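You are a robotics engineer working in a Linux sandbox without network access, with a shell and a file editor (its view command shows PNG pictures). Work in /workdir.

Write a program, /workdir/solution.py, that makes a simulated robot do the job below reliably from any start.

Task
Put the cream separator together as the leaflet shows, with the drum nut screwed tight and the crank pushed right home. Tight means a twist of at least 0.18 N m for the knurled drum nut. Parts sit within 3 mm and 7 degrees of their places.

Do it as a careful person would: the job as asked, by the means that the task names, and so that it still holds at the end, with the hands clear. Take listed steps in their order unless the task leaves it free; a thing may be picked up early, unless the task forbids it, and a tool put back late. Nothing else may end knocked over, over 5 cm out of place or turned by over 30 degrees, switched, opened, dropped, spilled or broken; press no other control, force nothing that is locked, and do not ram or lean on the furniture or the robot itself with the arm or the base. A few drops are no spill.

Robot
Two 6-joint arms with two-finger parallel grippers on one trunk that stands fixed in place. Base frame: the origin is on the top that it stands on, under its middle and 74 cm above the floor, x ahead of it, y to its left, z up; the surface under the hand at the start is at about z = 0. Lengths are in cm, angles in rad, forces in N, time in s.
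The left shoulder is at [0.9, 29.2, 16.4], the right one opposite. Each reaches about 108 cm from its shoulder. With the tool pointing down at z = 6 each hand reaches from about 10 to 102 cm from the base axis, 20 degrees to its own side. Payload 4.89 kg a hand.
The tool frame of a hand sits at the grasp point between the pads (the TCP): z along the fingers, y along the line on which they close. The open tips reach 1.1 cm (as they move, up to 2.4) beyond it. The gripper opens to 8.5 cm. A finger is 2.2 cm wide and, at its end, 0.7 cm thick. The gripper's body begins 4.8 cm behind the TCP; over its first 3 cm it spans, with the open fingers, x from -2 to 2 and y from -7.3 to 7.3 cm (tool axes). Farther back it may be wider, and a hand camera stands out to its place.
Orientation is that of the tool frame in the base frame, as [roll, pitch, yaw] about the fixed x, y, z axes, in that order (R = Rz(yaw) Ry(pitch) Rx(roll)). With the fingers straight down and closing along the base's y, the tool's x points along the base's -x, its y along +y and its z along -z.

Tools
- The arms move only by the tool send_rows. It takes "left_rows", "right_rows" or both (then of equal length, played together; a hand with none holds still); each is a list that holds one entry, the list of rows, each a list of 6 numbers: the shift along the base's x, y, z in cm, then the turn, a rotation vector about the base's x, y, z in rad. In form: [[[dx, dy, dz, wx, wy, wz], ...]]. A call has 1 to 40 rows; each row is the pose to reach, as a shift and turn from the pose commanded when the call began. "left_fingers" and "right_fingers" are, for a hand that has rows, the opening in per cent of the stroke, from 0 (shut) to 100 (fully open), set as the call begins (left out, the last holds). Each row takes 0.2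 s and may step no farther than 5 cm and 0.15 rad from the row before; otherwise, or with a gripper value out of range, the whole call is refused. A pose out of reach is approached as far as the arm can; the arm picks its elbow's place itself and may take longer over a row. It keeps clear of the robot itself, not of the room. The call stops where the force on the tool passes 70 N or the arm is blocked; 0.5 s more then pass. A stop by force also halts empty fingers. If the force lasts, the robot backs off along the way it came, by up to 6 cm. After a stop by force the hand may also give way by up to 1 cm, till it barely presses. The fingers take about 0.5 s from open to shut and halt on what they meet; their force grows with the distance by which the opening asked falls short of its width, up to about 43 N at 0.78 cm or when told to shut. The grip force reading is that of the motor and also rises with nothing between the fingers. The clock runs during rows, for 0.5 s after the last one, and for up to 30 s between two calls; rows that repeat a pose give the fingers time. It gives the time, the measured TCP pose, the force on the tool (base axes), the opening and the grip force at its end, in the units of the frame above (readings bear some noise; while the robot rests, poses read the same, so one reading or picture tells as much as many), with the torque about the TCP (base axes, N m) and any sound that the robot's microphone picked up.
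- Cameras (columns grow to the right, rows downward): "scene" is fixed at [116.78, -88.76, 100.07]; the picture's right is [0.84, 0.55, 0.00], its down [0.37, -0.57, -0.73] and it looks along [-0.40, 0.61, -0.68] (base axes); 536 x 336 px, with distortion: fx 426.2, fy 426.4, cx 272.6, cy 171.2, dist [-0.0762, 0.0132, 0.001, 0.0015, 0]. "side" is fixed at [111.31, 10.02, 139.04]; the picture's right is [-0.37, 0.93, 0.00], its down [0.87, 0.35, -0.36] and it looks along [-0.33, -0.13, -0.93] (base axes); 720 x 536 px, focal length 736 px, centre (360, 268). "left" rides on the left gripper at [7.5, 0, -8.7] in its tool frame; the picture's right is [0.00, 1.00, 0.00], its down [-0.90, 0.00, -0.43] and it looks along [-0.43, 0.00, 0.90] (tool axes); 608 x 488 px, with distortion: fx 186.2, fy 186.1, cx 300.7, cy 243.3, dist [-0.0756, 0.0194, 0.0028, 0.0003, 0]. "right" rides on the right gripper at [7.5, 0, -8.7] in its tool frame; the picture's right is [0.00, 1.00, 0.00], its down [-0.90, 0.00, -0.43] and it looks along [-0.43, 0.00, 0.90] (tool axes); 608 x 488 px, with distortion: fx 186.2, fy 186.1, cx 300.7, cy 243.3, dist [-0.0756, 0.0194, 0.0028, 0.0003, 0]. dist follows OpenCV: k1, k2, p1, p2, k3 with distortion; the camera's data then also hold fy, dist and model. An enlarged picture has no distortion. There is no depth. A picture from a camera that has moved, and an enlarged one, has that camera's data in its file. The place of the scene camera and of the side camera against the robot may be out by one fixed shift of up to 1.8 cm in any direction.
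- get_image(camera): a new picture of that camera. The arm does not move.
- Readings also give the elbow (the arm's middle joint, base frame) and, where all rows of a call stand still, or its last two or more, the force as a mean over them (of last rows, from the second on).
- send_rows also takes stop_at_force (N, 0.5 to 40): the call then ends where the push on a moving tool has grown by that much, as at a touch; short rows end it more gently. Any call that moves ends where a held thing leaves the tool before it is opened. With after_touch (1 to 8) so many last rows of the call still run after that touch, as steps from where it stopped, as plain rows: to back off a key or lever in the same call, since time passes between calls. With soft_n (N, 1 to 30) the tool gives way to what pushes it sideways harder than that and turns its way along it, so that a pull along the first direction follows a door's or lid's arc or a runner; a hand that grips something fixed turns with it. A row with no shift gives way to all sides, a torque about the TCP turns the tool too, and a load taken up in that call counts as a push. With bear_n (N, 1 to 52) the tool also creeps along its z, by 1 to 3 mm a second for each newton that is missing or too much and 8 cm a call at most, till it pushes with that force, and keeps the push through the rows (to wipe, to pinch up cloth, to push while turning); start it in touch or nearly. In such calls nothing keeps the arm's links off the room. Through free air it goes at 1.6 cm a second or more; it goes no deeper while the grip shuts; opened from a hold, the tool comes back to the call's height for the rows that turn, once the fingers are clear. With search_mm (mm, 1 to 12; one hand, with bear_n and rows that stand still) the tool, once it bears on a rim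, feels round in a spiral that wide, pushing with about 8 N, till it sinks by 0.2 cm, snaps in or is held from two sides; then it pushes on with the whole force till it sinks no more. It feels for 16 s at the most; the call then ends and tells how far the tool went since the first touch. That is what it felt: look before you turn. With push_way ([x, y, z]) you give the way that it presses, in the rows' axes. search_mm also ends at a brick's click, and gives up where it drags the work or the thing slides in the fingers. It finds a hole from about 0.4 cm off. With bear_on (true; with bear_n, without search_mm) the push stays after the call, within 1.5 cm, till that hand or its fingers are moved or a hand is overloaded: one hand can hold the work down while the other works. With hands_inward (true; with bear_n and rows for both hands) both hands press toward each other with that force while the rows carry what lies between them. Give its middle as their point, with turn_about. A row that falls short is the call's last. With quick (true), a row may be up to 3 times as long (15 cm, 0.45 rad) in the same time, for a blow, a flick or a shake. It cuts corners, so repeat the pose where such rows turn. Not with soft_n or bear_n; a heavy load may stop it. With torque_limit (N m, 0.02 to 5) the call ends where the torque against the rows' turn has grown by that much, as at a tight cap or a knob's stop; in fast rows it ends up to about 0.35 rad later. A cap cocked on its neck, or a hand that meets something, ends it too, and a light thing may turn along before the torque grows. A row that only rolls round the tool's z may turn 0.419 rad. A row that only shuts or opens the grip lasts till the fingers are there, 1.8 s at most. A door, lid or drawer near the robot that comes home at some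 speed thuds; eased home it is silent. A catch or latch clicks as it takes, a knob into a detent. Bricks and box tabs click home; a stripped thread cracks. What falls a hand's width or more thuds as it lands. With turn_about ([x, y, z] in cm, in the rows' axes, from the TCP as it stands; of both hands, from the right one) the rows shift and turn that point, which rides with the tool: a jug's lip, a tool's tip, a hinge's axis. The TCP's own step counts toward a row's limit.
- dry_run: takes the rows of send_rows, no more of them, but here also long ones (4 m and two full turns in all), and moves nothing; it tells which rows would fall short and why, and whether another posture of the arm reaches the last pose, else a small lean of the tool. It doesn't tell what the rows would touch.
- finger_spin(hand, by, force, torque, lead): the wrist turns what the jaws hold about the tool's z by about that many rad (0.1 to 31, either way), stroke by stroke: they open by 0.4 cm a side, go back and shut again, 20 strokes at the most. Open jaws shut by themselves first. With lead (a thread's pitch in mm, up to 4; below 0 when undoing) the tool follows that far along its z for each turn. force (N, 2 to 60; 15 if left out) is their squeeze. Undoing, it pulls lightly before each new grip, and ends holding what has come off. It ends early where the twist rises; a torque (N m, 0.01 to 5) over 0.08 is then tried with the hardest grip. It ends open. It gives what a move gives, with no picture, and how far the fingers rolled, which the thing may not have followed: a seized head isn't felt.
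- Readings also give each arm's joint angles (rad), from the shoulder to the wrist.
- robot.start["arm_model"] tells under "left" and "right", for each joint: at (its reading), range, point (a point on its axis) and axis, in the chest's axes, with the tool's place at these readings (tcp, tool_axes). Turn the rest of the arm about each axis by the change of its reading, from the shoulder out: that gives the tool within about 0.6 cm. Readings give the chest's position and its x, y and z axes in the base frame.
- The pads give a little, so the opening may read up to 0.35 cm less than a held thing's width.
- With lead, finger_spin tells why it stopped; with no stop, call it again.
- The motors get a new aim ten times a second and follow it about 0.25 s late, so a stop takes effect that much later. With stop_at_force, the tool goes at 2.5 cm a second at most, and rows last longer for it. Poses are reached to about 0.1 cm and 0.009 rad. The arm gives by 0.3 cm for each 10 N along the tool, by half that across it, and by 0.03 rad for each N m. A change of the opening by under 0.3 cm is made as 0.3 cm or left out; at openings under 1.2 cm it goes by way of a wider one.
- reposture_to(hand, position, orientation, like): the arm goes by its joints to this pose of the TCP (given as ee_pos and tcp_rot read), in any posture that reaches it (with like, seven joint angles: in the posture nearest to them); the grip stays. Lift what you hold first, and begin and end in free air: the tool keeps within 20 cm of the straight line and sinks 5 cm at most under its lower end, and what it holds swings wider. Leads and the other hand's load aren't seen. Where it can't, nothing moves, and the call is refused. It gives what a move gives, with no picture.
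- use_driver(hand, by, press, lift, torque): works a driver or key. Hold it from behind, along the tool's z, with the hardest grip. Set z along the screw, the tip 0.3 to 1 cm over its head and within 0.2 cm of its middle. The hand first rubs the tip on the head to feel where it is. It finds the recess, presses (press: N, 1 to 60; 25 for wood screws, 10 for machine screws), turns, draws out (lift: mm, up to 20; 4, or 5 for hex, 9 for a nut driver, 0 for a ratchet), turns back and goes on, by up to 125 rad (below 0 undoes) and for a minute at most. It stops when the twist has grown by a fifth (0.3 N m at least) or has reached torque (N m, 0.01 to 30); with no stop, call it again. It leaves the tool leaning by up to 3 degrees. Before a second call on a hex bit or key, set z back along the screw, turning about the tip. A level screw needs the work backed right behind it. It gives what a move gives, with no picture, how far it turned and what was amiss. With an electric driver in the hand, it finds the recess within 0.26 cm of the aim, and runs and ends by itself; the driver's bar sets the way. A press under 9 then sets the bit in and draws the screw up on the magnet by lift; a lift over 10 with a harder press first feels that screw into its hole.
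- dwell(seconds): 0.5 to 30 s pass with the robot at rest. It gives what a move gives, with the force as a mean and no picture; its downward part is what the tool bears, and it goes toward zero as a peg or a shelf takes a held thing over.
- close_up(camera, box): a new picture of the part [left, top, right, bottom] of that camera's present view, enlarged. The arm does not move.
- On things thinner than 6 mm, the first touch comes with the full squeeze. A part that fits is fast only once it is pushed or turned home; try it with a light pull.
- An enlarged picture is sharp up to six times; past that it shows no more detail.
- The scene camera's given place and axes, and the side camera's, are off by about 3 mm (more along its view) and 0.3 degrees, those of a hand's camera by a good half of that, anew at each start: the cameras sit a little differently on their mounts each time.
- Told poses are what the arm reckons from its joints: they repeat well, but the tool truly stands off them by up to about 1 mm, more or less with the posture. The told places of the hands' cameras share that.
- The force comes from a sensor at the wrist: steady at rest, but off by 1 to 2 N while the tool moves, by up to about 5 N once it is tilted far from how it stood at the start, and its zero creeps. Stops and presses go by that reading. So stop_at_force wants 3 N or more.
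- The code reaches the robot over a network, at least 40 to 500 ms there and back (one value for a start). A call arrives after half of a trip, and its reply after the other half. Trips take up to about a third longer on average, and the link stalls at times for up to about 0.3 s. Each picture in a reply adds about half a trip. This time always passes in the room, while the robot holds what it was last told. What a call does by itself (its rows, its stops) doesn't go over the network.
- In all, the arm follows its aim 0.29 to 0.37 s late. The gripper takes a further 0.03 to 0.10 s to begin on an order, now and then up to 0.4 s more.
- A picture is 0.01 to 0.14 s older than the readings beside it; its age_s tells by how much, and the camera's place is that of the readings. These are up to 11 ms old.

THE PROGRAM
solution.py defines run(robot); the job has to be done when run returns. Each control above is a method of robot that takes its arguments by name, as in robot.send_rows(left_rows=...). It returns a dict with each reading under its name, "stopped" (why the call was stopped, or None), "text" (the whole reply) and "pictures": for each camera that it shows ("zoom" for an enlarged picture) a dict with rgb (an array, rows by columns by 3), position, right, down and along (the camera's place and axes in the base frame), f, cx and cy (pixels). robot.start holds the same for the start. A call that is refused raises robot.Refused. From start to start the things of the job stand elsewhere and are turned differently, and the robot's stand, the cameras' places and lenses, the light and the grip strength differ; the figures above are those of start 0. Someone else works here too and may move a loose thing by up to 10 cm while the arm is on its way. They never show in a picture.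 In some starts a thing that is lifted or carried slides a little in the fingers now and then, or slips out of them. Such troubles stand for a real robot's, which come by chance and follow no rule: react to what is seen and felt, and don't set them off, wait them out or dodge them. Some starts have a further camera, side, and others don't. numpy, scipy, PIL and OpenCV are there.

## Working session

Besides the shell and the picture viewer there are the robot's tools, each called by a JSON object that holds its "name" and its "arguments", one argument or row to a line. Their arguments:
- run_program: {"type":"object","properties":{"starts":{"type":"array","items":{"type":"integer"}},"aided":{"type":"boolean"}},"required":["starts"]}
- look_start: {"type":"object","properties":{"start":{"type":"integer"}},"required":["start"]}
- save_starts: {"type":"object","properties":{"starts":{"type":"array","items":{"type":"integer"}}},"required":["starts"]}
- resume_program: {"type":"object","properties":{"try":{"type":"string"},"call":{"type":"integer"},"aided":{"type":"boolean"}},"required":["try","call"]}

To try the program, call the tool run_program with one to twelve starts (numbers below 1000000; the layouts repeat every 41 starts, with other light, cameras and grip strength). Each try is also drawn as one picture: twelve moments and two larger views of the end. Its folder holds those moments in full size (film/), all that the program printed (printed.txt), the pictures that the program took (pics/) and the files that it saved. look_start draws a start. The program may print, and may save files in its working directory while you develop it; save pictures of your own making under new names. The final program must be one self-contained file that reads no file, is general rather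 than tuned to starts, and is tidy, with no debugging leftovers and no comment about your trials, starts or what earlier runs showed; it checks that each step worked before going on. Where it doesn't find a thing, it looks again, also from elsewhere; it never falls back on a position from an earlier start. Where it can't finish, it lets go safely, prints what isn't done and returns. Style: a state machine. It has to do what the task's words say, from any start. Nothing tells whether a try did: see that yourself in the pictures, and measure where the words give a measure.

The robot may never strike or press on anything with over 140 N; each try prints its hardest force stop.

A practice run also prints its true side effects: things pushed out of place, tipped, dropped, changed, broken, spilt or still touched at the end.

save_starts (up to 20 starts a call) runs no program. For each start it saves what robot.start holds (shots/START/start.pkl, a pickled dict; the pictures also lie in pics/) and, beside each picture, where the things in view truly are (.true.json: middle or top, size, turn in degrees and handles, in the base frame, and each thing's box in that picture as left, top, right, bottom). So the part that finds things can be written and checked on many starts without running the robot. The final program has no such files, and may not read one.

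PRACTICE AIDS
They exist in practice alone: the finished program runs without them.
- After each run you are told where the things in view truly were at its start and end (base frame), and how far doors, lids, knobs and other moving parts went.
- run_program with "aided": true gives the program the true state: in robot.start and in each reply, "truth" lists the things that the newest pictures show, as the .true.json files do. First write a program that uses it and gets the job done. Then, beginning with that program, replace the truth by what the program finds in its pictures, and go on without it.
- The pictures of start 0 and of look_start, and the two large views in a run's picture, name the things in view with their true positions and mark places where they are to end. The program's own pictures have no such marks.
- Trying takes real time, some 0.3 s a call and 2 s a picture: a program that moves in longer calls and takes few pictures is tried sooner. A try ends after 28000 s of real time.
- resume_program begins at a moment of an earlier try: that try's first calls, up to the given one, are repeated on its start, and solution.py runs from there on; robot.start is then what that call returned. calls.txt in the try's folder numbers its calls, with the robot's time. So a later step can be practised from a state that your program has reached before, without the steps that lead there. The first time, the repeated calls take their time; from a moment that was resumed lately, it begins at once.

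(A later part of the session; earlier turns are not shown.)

```bash
cd /workdir/dev; wc -l *.py; cat mk.sh
```

```text
  1987 _all.py
   267 a_geom.py
    99 b_parts.py
   143 b_table.py
   156 c_vis.py
    62 d_arm.py
    14 e1.py
    33 e10.py
    19 e11.py
    13 e12.py
    14 e13.py
    12 e14.py
    28 e15.py
    10 e16.py
    19 e17.py
    34 e18.py
    12 e19.py
    21 e2.py
    28 e20.py
    37 e21.py
    28 e22.py
    25 e3.py
    43 e4.py
    19 e5.py
     8 e6.py
    41 e7.py
    11 e8.py
    13 e9.py
   170 e_hand.py
     4 ed.py
   253 f_find.py
    15 g_leaf.py
    37 g_more.py
    48 g_parts.py
   324 g_plan.py
    13 g_stand.py
    51 geofit.py
   528 h_job.py
    67 lib0.py
    15 ortho.py
    11 t1.py
    13 t_arm.py
    10 t_armov.py
    31 t_det.py
    25 t_det2.py
    13 t_fix.py
    11 t_mos.py
    15 t_mos2.py
    63 t_plan.py
    11 t_rep.py
    12 t_s2.py
    19 t_seat.py
    12 t_slide.py
    14 t_stat.py
    24 t_v.py
    31 t_why.py
    42 ut.py
    74 x_lib.py
     1 y_k.py
    18 y_seat.py
     5 y_skip.py
    66 z_dev.py
  5242 total
#!/bin/bash
# ./mk.sh [extra dev files]; no extras = the final program
cd /workdir/dev; cat a_geom.py b_parts.py b_table.py c_vis.py f_find.py d_arm.py e_hand.py g_plan.py h_job.py "$@" > /workdir/solution.py
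python3 -m pyflakes /workdir/solution.py 2>/dev/null | head; python3 -c "import ast;ast.parse(open('/workdir/solution.py').read())"
```

```bash
cd /workdir/dev; cat a_geom.py b_parts.py b_table.py
```

```text
"""Puts the cream separator together as its leaflet shows.

Lengths are in cm, angles in rad, forces in N, all in the robot's base frame.
"""
import copy
import enum
import functools
import heapq
import itertools

import cv2
import numpy as np
from scipy.spatial import ConvexHull, cKDTree
from scipy.spatial.transform import Rotation

# ---------------------------------------------------------------- geometry

X, Y, Z = np.eye(3)
DOWN = np.diag([-1.0, 1.0, -1.0])  # the tool's axes with the fingers straight down


def unit(v):
    v = np.asarray(v, float)
    return v / np.maximum(np.linalg.norm(v, axis=-1, keepdims=True), 1e-12)


def wrap(angle, period=2 * np.pi):
    return (angle + period / 2) % period - period / 2


def heading(v):
    return float(np.arctan2(v[1], v[0]))


def level(angle):
    """The level unit vector with this heading."""
    return np.array([np.cos(angle), np.sin(angle), 0.0])


def turn(rotvec):
    return cv2.Rodrigues(np.asarray(rotvec, float).reshape(3, 1))[0]


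def rotvec_of(R):
    return Rotation.from_matrix(R).as_rotvec()


def swing(a, b):
    """The smallest turn that takes direction a to direction b."""
    a, b = unit(a), unit(b)
    axis = np.cross(a, b)
    if np.linalg.norm(axis) < 1e-9:
        axis = np.cross(a, X if abs(a[0]) < 0.9 else Y)
    return turn(unit(axis) * np.arctan2(np.linalg.norm(np.cross(a, b)), a @ b))


class Pose:
    """A rigid placement: position p and axes R."""

    def __init__(self, p=(0, 0, 0), R=np.eye(3)):
        self.p, self.R = np.array(p, float), np.array(R, float)

    def __matmul__(self, other):
        return Pose(self.p + self.R @ other.p, self.R @ other.R)

    def __call__(self, points):
        return np.asarray(points, float) @ self.R.T + self.p

    def inv(self):
        return Pose(-self.R.T @ self.p, self.R.T)

    def shifted(self, d):
        return Pose(self.p + d, self.R)

    def turned(self, R, about=None):
        about = self.p if about is None else np.asarray(about, float)
        return Pose(about + R @ (self.p - about), R @ self.R)

    def toward(self, other, share):
        return Pose(self.p + share * (other.p - self.p), turn(share * rotvec_of(other.R @ self.R.T)) @ self.R)

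    @property
    def axis(self):
        return self.R[:, 2]

    @property
    def yaw(self):
        return heading(self.R[:, 0])

    @property
    def tilt(self):
        return float(np.arccos(np.clip(self.R[2, 2], -1, 1)))


def upright(p, yaw=0.0):
    return Pose(p, turn(Z * yaw))


# ------------------------------------------------------------------ shapes

class Lathe:
    """A turned body. Its outline (r, z) runs with the material on its left."""

    def __init__(self, outline, place=None, plain=()):
        self.outline = o = np.array(outline, float)
        self.place = place or Pose()
        self.a, self.b = o[:-1], o[1:]
        d = unit(self.b - self.a)
        self.normal = np.c_[d[:, 1], -d[:, 0]]
        closed = np.allclose(o[0], o[-1])
        self.rims = []
        for i in range(len(o) - closed):
            before = self.normal[i - 1] if i or closed else self.normal[0]
            after = self.normal[min(i, len(d) - 1)]
            if o[i, 0] > 0 and i not in plain:
                self.rims.append((*o[i], *unit(before + after)))

    def edges(self, eye, step):
        """Points, directions and outward normals of the rims and of the contours seen from eye."""
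        found = []
        for r, z, nr, nz in self.rims:
            n = int(np.clip(2 * np.pi * r / step, 16, 72))
            t = (np.arange(n) + 0.5) * 2 * np.pi / n
            c, s, one = np.cos(t), np.sin(t), np.ones(n)
            found.append(np.c_[r * c, r * s, z * one, -s, c, 0 * one, nr * c, nr * s, nz * one])
        far, side = np.hypot(eye[0], eye[1]), heading(eye)
        for a, b, (nr, nz) in zip(self.a, self.b, self.normal):
            length = np.linalg.norm(b - a)
            cosine = (nr * a[0] + nz * (a[1] - eye[2])) / (nr * far) if nr > 0.05 and far > 1e-6 else 2
            if abs(cosine) < 1 and length > step * 0.6:
                n = int(np.clip(length / step, 1, 24))
                r, z = (a + (b - a) * ((np.arange(n) + 0.5) / n)[:, None]).T
                dr, dz = (b - a) / length
                for t in side + np.arccos(cosine) * np.array([-1, 1]):
                    c, s = np.cos(t), np.sin(t)
                    found.append(np.c_[r * c, r * s, z, np.tile([dr * c, dr * s, dz, nr * c, nr * s, nz], (n, 1))])
        return np.vstack(found) if found else np.zeros((0, 9))

    def hides(self, points, eye):
        """Whether this body lies between each point and the eye."""
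        p, d = points[:, :, None], (eye - points)[:, :, None]
        (r0, z0), (r1, z1) = self.a.T, self.b.T
        flat = np.abs(z1 - z0) < 1e-6
        with np.errstate(all="ignore"):
            t = (z0 - p[:, 2]) / d[:, 2]
            r = np.hypot(p[:, 0] + t * d[:, 0], p[:, 1] + t * d[:, 1])
            hit = flat & (t > 0) & (t < 1) & ((r - r0) * (r - r1) <= 0)
            k = (r1 - r0) / np.where(flat, 1, z1 - z0)
            m, n = r0 + k * (p[:, 2] - z0), k * d[:, 2]
            A = d[:, 0] ** 2 + d[:, 1] ** 2 - n * n
            B = p[:, 0] * d[:, 0] + p[:, 1] * d[:, 1] - m * n
            root = np.sqrt(B * B - A * (p[:, 0] ** 2 + p[:, 1] ** 2 - m * m))
            for t in ((-B - root) / A, (-B + root) / A):
                z = p[:, 2] + t * d[:, 2]
                hit |= ~flat & (t > 0) & (t < 1) & ((z - z0) * (z - z1) <= 0)
        return hit.any(axis=1)

    def distance(self, points):
        """From each point to the body's surface."""
        q = np.c_[np.hypot(points[:, 0], points[:, 1]), points[:, 2]][:, None]
        d = self.b - self.a
        share = np.clip(((q - self.a) * d).sum(2) / (d * d).sum(1), 0, 1)
        return np.linalg.norm(q - self.a - share[:, :, None] * d, axis=2).min(axis=1)

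    def skin(self, step):
        """Points spread over the surface."""
        found = []
        for a, b in zip(self.a, self.b):
            for r, z in np.linspace(a, b, int(np.linalg.norm(b - a) / step) + 2)[:-1]:
                t = np.linspace(0, 2 * np.pi, max(int(2 * np.pi * r / step), 6), endpoint=False)
                found.append(np.c_[r * np.cos(t), r * np.sin(t), np.full(len(t), z)])
        return np.vstack(found)


class Block:
    """A box between two corners. trim shortens the edges where the real corners are rounded."""

    def __init__(self, low, high, place=None, trim=0.0):
        self.low, self.high = np.minimum(low, high).astype(float), np.maximum(low, high).astype(float)
        self.place, self.trim = place or Pose(), trim

    def edges(self, eye, step):
        found = [np.zeros((0, 9))]
        for k in range(3):
            i, j = (k + 1) % 3, (k + 2) % 3
            length = self.high[k] - self.low[k] - 2 * self.trim
            if length <= 0:
                continue
            n = int(np.clip(length / step, 2, 30))
            for si, sj in ((-1, -1), (-1, 1), (1, -1), (1, 1)):
                e = np.zeros((n, 9))
                e[:, k] = self.low[k] + self.trim + length * (np.arange(n) + 0.5) / n
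                e[:, i] = self.high[i] if si > 0 else self.low[i]
                e[:, j] = self.high[j] if sj > 0 else self.low[j]
                e[:, [3 + k, 6 + i, 6 + j]] = 1, si * 0.7, sj * 0.7
                found.append(e)
        return np.vstack(found)

    def hides(self, points, eye):
        with np.errstate(all="ignore"):
            t0, t1 = (self.low - points) / (eye - points), (self.high - points) / (eye - points)
        near, far = np.minimum(t0, t1).max(axis=1), np.maximum(t0, t1).min(axis=1)
        return (near < far) & (far > 0) & (near < 1)

    def distance(self, points):
        return np.linalg.norm(np.maximum(np.maximum(self.low - points, points - self.high), 0), axis=1)

    def skin(self, step):
        axes = [np.linspace(a, b, int((b - a) / step) + 2) for a, b in zip(self.low, self.high)]
        points = np.stack(np.meshgrid(*axes), -1).reshape(-1, 3)
        return points[((points == self.low) | (points == self.high)).any(axis=1)]


class Balls:
    """Spheres that may hide other things."""

    def __init__(self, middles, radii):
        self.middles, self.radii = middles, radii

    def hides(self, pose, points, eye):
        sight, gap = unit(eye - points)[:, None], pose(self.middles) - points[:, None]
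        return ((np.linalg.norm(np.cross(gap, sight), axis=2) < self.radii) & ((gap * sight).sum(axis=2) > 0)).any(axis=1)


class Shape:
    """A rigid thing made of lathes and blocks."""

    def __init__(self, *pieces):
        self.pieces = pieces
        self.points = np.vstack([piece.place(piece.skin(0.5)) for piece in pieces])
        self.hull = self.points[ConvexHull(self.points).vertices]
        self.middle = (self.points.min(axis=0) + self.points.max(axis=0)) / 2
        self.radius = float(np.linalg.norm(self.points - self.middle, axis=1).max())

    def joined(self, other, pose):
        """This shape with another fixed to it at pose."""
        pieces = [copy.copy(piece) for piece in other.pieces]
        for piece in pieces:
            piece.place = pose @ piece.place
        return Shape(*self.pieces, *pieces)

    def hides(self, pose, points, eye):
        hidden = np.zeros(len(points), bool)
        sight, gap = unit(eye - points), pose(self.middle) - points
        near = np.linalg.norm(np.cross(gap, sight), axis=1) < self.radius + 0.1
        for piece in self.pieces if near.any() else ():
            back = (pose @ piece.place).inv()
            hidden[near] |= piece.hides(back(points[near]), back(eye))
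        return hidden

    def distance(self, pose, points):
        return np.min([piece.distance((pose @ piece.place).inv()(points)) for piece in self.pieces], axis=0)

    def edges(self, pose, eye, step, others=()):
        """Points and directions (in the thing's frame) of the edges that an eye sees."""
        points, ways, lifted = [], [], []
        for piece in self.pieces:
            e = piece.edges((pose @ piece.place).inv()(eye), step)
            points.append(piece.place(e[:, :3]))
            ways.append(e[:, 3:6] @ piece.place.R.T)
            lifted.append(pose(piece.place(e[:, :3] + 0.012 * e[:, 6:])))
        points, ways, lifted = np.vstack(points), np.vstack(ways), np.vstack(lifted)
        seen = ~self.hides(pose, lifted, eye)
        for shape, where in others:
            seen[seen] = ~shape.hides(where, lifted[seen], eye)
        return points[seen], ways[seen]


# ------------------------------------------------------------------- parts
# A part's origin is the middle of its underside, z its axis.

ALONG_X = turn(Y * np.pi / 2)


def rod(a, b, radius):
    a, b = np.array(a, float), np.array(b, float)
    length = np.linalg.norm(b - a)
    return Lathe([(0, 0), (radius, 0), (radius, length), (0, length)], Pose(a, swing(Z, b - a)), plain=(1, 2))


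def link(a, b, width, thickness):
    """A flat bar between two points (y, z) of the gripper."""
    a, b = np.r_[0, a], np.r_[0, b]
    return Block((-width / 2, -thickness / 2, -0.5), (width / 2, thickness / 2, np.linalg.norm(b - a) + 0.5),
                 Pose(a, turn(-X * np.arctan2(b[1] - a[1], b[2] - a[2]))))


def tip_reach(opening):
    """How far the finger tips stand beyond the TCP."""
    return -3.3 + float(np.sqrt(5.72 ** 2 - (opening / 2 - 0.6) ** 2))


@functools.lru_cache(maxsize=None)
def gripper_shape(opening):
    half, tip, shut = opening / 2, tip_reach(opening), 1 - opening / 8.5
    pieces = [Block((-2, -3.7, -8), (2, 3.7, -6)), Block((-2, -2.2, -6), (2, 2.2, -4.8)),
              Block((-4.5, -2, -12.5), (-2, 2, -8.3)), Block((3, -1.6, -12.5), (9.8, 1.6, -9.2)),
              Lathe([(0, -19), (4, -19), (4, -13), (3.8, -7.5), (0, -7.5)])]
    for s in (-1, 1):
        pieces += [Block((-1.1, s * half, tip - 3.75), (1.1, s * (half + 0.7), tip)),
                   Block((-0.8, s * (half + 0.7), tip - 4.4), (0.8, s * (half + 1.35), tip - 0.6)),
                   link((s * (half + 0.75), tip - 4.45), (s * (half + 2.55), tip - 5.1), 2.7, 1.1),
                   link((s * 1.32, -7.75), (s * (half + 0.75), tip - 4.45), 3.8, 1.1),
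                   link((s * (half + 2.55), tip - 5.1), (s * (6.3 - 0.75 * shut), -8.7 + 2.4 * shut), 2.2, 1.2)]
    return Shape(*pieces)


def gripper(opening):
    return gripper_shape(round(float(np.clip(opening, 0, 8.5)), 1))


SEAT_LEVEL = 5.4  # of the stand's steel plate
SHAFT_LEVEL = 7.5  # of the crank shaft
SHAFT_END = 10.9

STAND = Shape(
    Lathe([(4.6, 1.4), (4.6, 5.0), (4.65, 5.0), (4.65, SEAT_LEVEL), (3.98, SEAT_LEVEL), (3.98, 6.3), (3.82, 6.5),
           (3.68, 6.5), (3.68, SEAT_LEVEL), (0, SEAT_LEVEL)], plain=(0, 1)),
    Block((-0.5, -0.5, SEAT_LEVEL), (0.5, 0.5, 6.7)),
    Block((8.6, -0.5, SHAFT_LEVEL - 0.5), (SHAFT_END, 0.5, SHAFT_LEVEL + 0.5)),
    Lathe([(0, 5.6), (2.8, 5.9), (2.8, 8.4), (0, 8.8)], Pose((0, 0, SHAFT_LEVEL), ALONG_X)),
    Block((5.75, -1.77, 1.4), (8.45, 1.77, 5.4)),
    Block((-6.4, -6.2, 0.2), (8.8, 6.2, 1.35), trim=1.8))
DRUM = Shape(
    Lathe([(0, 1.5), (3.1, 1.5), (3.1, 1.8), (2.47, 1.8), (2.47, 2.02), (2.3, 2.2), (0.6, 2.2), (0.6, 9.62),
           (0.48, 9.8), (0, 9.8)]),
    Block((-1.27, -1.27, 0), (1.27, 1.27, 1.5)))
SEAL = Shape(Lathe([(2.54, 0), (3.05, 0), (3.05, 0.4), (2.54, 0.4), (2.54, 0)]))
DISTRIBUTOR = Shape(Lathe([(0.76, 0), (2.15, 0), (2.15, 0.08), (0.97, 1.2), (0.85, 1.2), (0.85, 4.5), (0.77, 4.6),
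                           (0.64, 4.6), (0.64, 0.12), (0.76, 0)]))
DISC = Shape(Lathe([(2.36, 0), (2.6, 0), (1.3, 1.28), (1.3, 1.42), (1.14, 1.61), (0.915, 1.61), (0.915, 1.22),
                    (1.22, 1.22), (2.36, 0)]))
BRASS_CONE = Shape(Lathe([(2.36, 0), (2.6, 0), (1.31, 1.27), (1.31, 1.42), (1.0, 1.42), (1.0, 2.2), (0.66, 2.2),
                          (0.66, 1.25), (1.22, 1.25), (2.36, 0)]))
HOOD = Shape(Lathe([(2.83, 0), (3, 0), (3, 4), (1.5, 5.5), (1.5, 6.3), (0.65, 6.3), (0.65, 6.15), (2.73, 3.9),
                    (2.73, 0.15), (2.83, 0)], plain=(7,)))
NUT = Shape(Lathe([(0.63, 0), (1.5, 0), (1.5, 1.0), (1.45, 1.1), (0.63, 1.1), (0.63, 0)], plain=(2,)))
STEEL_SPOUT = Shape(
    Lathe([(4.11, 0), (4.3, 0), (4.3, 5), (3.95, 5), (3.95, 5.6), (3.79, 5.8), (3.65, 5.8), (3.65, 5), (4.01, 4.7),
           (4.01, 0.15), (4.11, 0)], plain=(8,)),
    rod((4.2, 0, 3.5), (9.15, 0, 2.95), 0.65), rod((9.15, 0, 2.95), (10, 0, 2), 0.65))
CREAM_SPOUT = Shape(
    Lathe([(4.11, 0), (4.3, 0), (4.3, 3.55), (2.42, 4.85), (2.42, 5.92), (2.18, 5.92), (2.06, 5.77), (2.06, 4.85),
           (4.01, 3.45), (4.01, 0.15), (4.11, 0)], plain=(8,)),
    rod((4.2, 0, 2.6), (9.15, 0, 2.05), 0.68), rod((9.15, 0, 2.05), (10.1, 0, 1), 0.68))
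CHAMBER = Shape(Lathe([(0, 0), (1.85, 0), (2.03, 0.3), (2.03, 0.7), (2.9, 0.7), (2.9, 3.18), (2.78, 3.3), (2.6, 3.3),
                       (2.6, 1), (0, 1)], plain=(2,)))
FLOAT = Shape(Lathe([(0, 0), (2.05, 0), (2.2, 0.15), (2.2, 0.82), (2.05, 1.02), (0.6, 1.02), (0.6, 1.9), (0.5, 2),
                     (0, 2)]))
TANK = Shape(Lathe([(0, 0.8), (3.05, 0.8), (3.11, 0), (3.35, 0), (3.35, 0.8), (6.28, 2.73), (6.7, 6.2), (6.83, 6.4),
                    (6.67, 6.6), (6.5, 6.35), (6.08, 2.78), (3.08, 1), (0.9, 1), (0.9, 2.6), (0.62, 2.6), (0.62, 1),
                    (0, 1)], plain=(6, 8)))
STOPPER = Shape(Lathe([(0, 0), (0.33, 0), (0.5, 0.3), (0.5, 6.3)]), Block((-1.7, -0.57, 6.3), (1.7, 0.57, 7.5), trim=0.15))
# The crank's origin is the mouth of its socket; x runs out along the shaft, z from the handle to the hub.
CRANK = Shape(Block((0, -1, -1), (2.4, 1, 1)), Block((1.5, -0.55, -5.85), (2.4, 0.55, -1), trim=0.15),
              Lathe([(0, 0), (0.7, 0), (1, 0.45), (1, 3.75), (0.7, 4.2), (0, 4.2)], Pose((2.4, 0, -5), ALONG_X), plain=(2, 3)))
PEG = [(0.95, 0.8), (0.95, 2.9), (0.72, 2.9), (0.72, 3.3), (0, 3.3)]
PEDESTAL = Shape(Lathe([(2.64, 0.8), (2.64, 1.7), (2.08, 1.7), (2.08, 2.1), (0, 2.1)]))  # the seal's, at the tray's origin
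HOLDER = np.array([8.4, 8.4, 0.8])  # the foot of the stopper's holder
TRAY = Shape(
    Block((-4.25, -12.65, 0), (29.45, 21.05, 0.8)), Block((-0.42, -8.82, 0.8), (0.42, -7.98, 1.7)),
    Block(HOLDER - [1.12, 1.12, 0], HOLDER + [1.12, 1.12, 1.6]),
    *[Lathe(PEG, Pose((x, y, 0))) for x in (16.8, 25.2) for y in (-8.4, 0, 8.4, 16.8)])
MAT = Shape(Block((-16.85, -12.45, 0), (16.85, 12.45, 0.8)))
TUB = Shape(Block((-13.4, -8.1, 0), (13.4, 8.1, 8), trim=2))
LEAFLET = Shape(Block((-0.3, -21, 0.2), (0, 21, 30.2), Pose(R=turn(-Y * np.pi / 6))))


class Grip:
    """A way to hold a part: the point between the pads, and the part's width there.

    The fingers close along the x of frame (the part's own, if left out). They and the point are turned about its z
    by one of spins, and lean about the closing line to either side by one of leans. bites tell where on the pads
    the point may lie: how far from their middle line and from their ends. gap is the room left on each side when
    they are open, ask the opening that is asked to hold the part. The hand comes and goes along its fingers, unless
    the grip is plumb. Fingers that stand out under the part let it go short of its place, by drop.
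    """

    def __init__(self, point, width, bites, leans=(0,), spins=range(0, 180, 15), gap=0.5, ask=0.0, cost=0.0,
                 frame=Pose(), plumb=False, drop=0.0):
        self.point, self.width, self.frame, self.plumb = np.array(point, float), width, frame, plumb
        self.bites = sorted({(side * aside, deep) for aside, deep in bites for side in (-1, 1)})
        self.leans, self.spins = np.radians(np.union1d(leans, np.negative(leans))), np.radians(spins)
        self.open, self.ask, self.cost, self.drop = min(width + 2 * gap, 8.5), ask, cost, drop

    def way_out(self, tool):
        return Z if self.plumb else -tool.axis

    def holds(self):
        """Each pose of the tool in the part's frame, with what it costs."""
        found = []
        for spin, lean, flip, (aside, deep) in itertools.product(self.spins, self.leans, (1, -1), self.bites):
            R = turn(Z * spin) @ turn(X * lean) @ np.c_[flip * Y, flip * X, -Z]
            tool = Pose(turn(Z * spin) @ self.point - R @ [aside, 0, tip_reach(self.width) - deep], R)
            found.append((self.cost + abs(lean) + 0.4 * abs(aside), self.frame @ tool))
        return found


class Part:
    """A kind of thing: its shape and colour, how it is wont to rest, and its grips.

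    tilts are its turns about its own x as it is wont to lie, rests the turns in which to put it down, best first.
    From a tilt of up to rights it falls upright by itself. period is the turn about its axis that leaves it looking
    the same (0 for a turned part). A thing with a round core is found by that core first.
    """

    def __init__(self, name, shape, colour="plain", grips=(), count=1, tilts=(0,), rests=(np.eye(3),), rights=0,
                 period=0.0, cored=False):
        self.name, self.shape, self.colour, self.grips, self.count = name, shape, colour, grips, count
        self.tilts, self.rests, self.rights, self.period = np.radians(tilts), rests, np.radians(rights), period
        self.core = Shape(shape.pieces[0]) if cored else None


FULL = 2 * np.pi
SLANTS = (15, 30, 45, 55, 65, 80, 95, 110, 125)
LYING = turn(X * np.pi / 2)
ON_SOCKET = turn(-Y * np.arctan2(4.85, 1.5))  # the crank stands on its socket's mouth and its arm's end
CORNERS = [(0, 0.8), (0.55, 0.55), (0.8, 0.3)]


def by_tube(height):
    """The grip on a spout's tube, which leaves it at this height."""
    return Grip((0, 0, 2.9), 1.3, CORNERS[:2], (20, 35, 50, 70, 90), range(0, 180, 30), cost=3,
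                frame=Pose((4.2, 0, height), swing(Z, (4.95, 0, -0.55))))


stand = Part("stand", STAND, "any", period=FULL, cored=True)
tray = Part("tray", TRAY, period=FULL)
mat = Part("mat", MAT, period=np.pi)
leaflet = Part("leaflet", LEAFLET, period=FULL)
tub = Part("tub", TUB, period=np.pi)
pedestal = Part("pedestal", PEDESTAL)
FIXTURES = [tray, mat, leaflet, tub, pedestal]

drum = Part("drum bottom", DRUM, tilts=(0, 40, 107), rights=15, grips=[
    Grip((0, 0, 8.3), 1.2, [(0, 1.5)]), Grip((0, 0, 5.5), 1.2, CORNERS[:2], SLANTS, cost=0.5)])
WALL = dict(point=(2.82, 0, 0.06), width=0.5, bites=[(1.1, 0)], leans=(45,), gap=0.4, plumb=True, drop=0.4)
seal = Part("seal", SEAL, "red", grips=[Grip(**WALL, spins=range(0, 360, 30))])
RAISED_WALL = [Grip(**WALL, spins=(0,)), Grip(**WALL, spins=(-15, 15), cost=0.5)]
ON_RIM = [Grip((3.42, 0, 0.5), 0, [(0, 0)], spins=(0,), gap=0), Grip((0, 3.82, 0.5), 0, [(0, 0)], spins=(-90,), gap=0)]
distributor = Part("distributor", DISTRIBUTOR, rights=40, grips=[
    Grip((0, 0, 3.5), 1.7, [(0, 1.2)]), Grip((0, 0, 3.0), 1.7, CORNERS, SLANTS, cost=0.5)])
BY_RIM = Grip((0, 0, 0), 5.2, CORNERS, (0, *SLANTS), cost=2, drop=0.55)
disc = Part("cone disc", DISC, count=7, rights=70, grips=[
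    Grip((0, 0, 0), 5.2, [(0, 0.78)], drop=0.55), Grip((0, 0, 1.35), 2.6, [(0, 0.4)], ask=2.2, cost=1), BY_RIM])
brass_cone = Part("brass cone", BRASS_CONE, "brass", rights=65, grips=[Grip((0, 0, 1.85), 2.0, [(0, 0.35)]), BY_RIM])
hood = Part("hood", HOOD, rights=40, grips=[
    Grip((0, 0, 3.2), 6.0, [(0, 1.0)]), Grip((0, 0, 5.9), 3.0, [(0, 0.35)], cost=1),
    Grip((0, 0, 3.0), 6.0, [(0, 0.8)], SLANTS, cost=1)])
nut = Part("drum nut", NUT, "brass", rights=55, grips=[
    Grip((0, 0, 0.6), 2.9, [(0, 0.35)]), Grip((0, 0, 0.55), 2.9, CORNERS[1:], SLANTS[:6], cost=2)])
steel_spout = Part("steel spout", STEEL_SPOUT, rights=50, period=FULL, cored=True, grips=[
    Grip((0, 0, 5.35), 7.9, [(0, 0.28)]), by_tube(3.5)])
cream_spout = Part("cream spout", CREAM_SPOUT, rights=50, period=FULL, cored=True, grips=[
    Grip((0, 0, 5.45), 4.85, [(0, 0.5)]), Grip((0, 0, 5.45), 4.85, CORNERS[2:], SLANTS[:5], cost=2), by_tube(2.6)])
chamber = Part("float chamber", CHAMBER, rights=45, grips=[Grip((0, 0, 2.2), 5.8, [(0, 0.8)], (0, *SLANTS))])
milk_float = Part("float", FLOAT, rights=70, grips=[
    Grip((0, 0, 1.55), 1.2, [(0, 0.38)], gap=0.3), Grip((0, 0, 0.5), 4.4, CORNERS, (0, *SLANTS), cost=2)])
tank = Part("tank", TANK, rights=70, grips=[
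    Grip((0, 0, 2.0), 1.8, [(0, 0.7)]), Grip((0, 0, 2.0), 1.8, CORNERS[1:2], (15, 30), cost=1),
    Grip((0, 0, 0.3), 6.7, CORNERS[2:], (110, 125), cost=2)])
stopper = Part("stopper", STOPPER, "dark", tilts=(90,), rests=[LYING], period=np.pi, grips=[
    Grip((0, 0, 6.9), 3.4, [(0, 0.45), (0.75, 0.35), (0.8, 0.25)], (0, *SLANTS[:-1]), (0,), gap=0.4),
    *[Grip((0, 0, z), 1.0, [(0, 0.35), (0.8, 0.25)], SLANTS[:-1], (0,), gap=0.4, cost=0.5) for z in (2.5, 3.5, 4.5)],
    Grip((0, 0, 6.9), 1.14, [(0, 0.5)], spins=(90,), cost=0.3)])
crank = Part("crank", CRANK, "red", tilts=(90, -90), rests=[ON_SOCKET, LYING, LYING.T], period=FULL, grips=[
    Grip((0, -1.4, 0), 2.0, [(0, 0.7)], range(10, 65, 10), (90,)),
    *[Grip((1.95, 0, z), 0.9, [(0.7, 0.4), (0.4, 0.6)], (45, 55, 65), (0,), gap=0.35, cost=1) for z in (-2.3, -2.7)],
    *[Grip((0, 0, z), 2.0, CORNERS[:2], range(30, 155, 15), (0,), frame=Pose((2.4, 0, -5), ALONG_X)) for z in (2.0, 3.0)],
    Grip((1.2, 0, 0), 2.4, CORNERS[:2], range(45, 140, 15), (0,), cost=1)])
PARTS = [drum, seal, distributor, disc, brass_cone, hood, nut, steel_spout, cream_spout, chamber, milk_float, tank,
         stopper, crank]


class Step:
    """One step of the leaflet: where a part sits in the stand's frame, and how it gets there.

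    It comes along way from a distance of travel, takes hold at a distance of mouth and is let go at a distance of
    drop. It is then pressed with press, and the wrist must be free to turn clockwise by sweep.
    """

    def __init__(self, part, place, travel, mouth, yaw=0.0, way=Z, drop=0.0, press=0.0, sweep=0.0):
        self.part, self.seat = part, upright(place, np.radians(yaw))
        self.travel, self.mouth, self.way, self.drop, self.press, self.sweep = travel, mouth, way, drop, press, sweep


SHAFT_TOP = 15.6  # of the seated drum bottom


def over_shaft(part, height, mouth=SHAFT_TOP, **how):
    return Step(part, Z * height, SHAFT_TOP + 0.7 - height, mouth - height, **how)


STEPS = [
    Step(drum, Z * 5.8, 1.8, 0.9, sweep=2.0),
    over_shaft(seal, 7.6),
    over_shaft(distributor, 8.0),
    *[over_shaft(disc, 8.1 + 0.5 * k, 11.4, drop=0.3 * (k == 0)) for k in range(disc.count)],
    over_shaft(brass_cone, 11.6, 14.35),
    over_shaft(hood, 8.0, 9.45, press=10),
    over_shaft(nut, 14.35, drop=0.9, sweep=4.0),
    Step(steel_spout, Z * 5.9, 10.5, 0.7, yaw=195, press=8),
    Step(cream_spout, Z * 11.0, 5.4, 0.7, yaw=280, press=8),
    Step(chamber, Z * 16.1, 1.6, 0.7, press=8),
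    Step(milk_float, Z * 17.1, 3.0, 2.3),
    Step(tank, Z * 18.6, 1.8, 0.8, press=8),
    Step(stopper, Z * 19.6, 2.6, 1.6, press=5),
    Step(crank, (8.8, 0, SHAFT_LEVEL), 3.0, 2.1, way=X, drop=1.2)]
```

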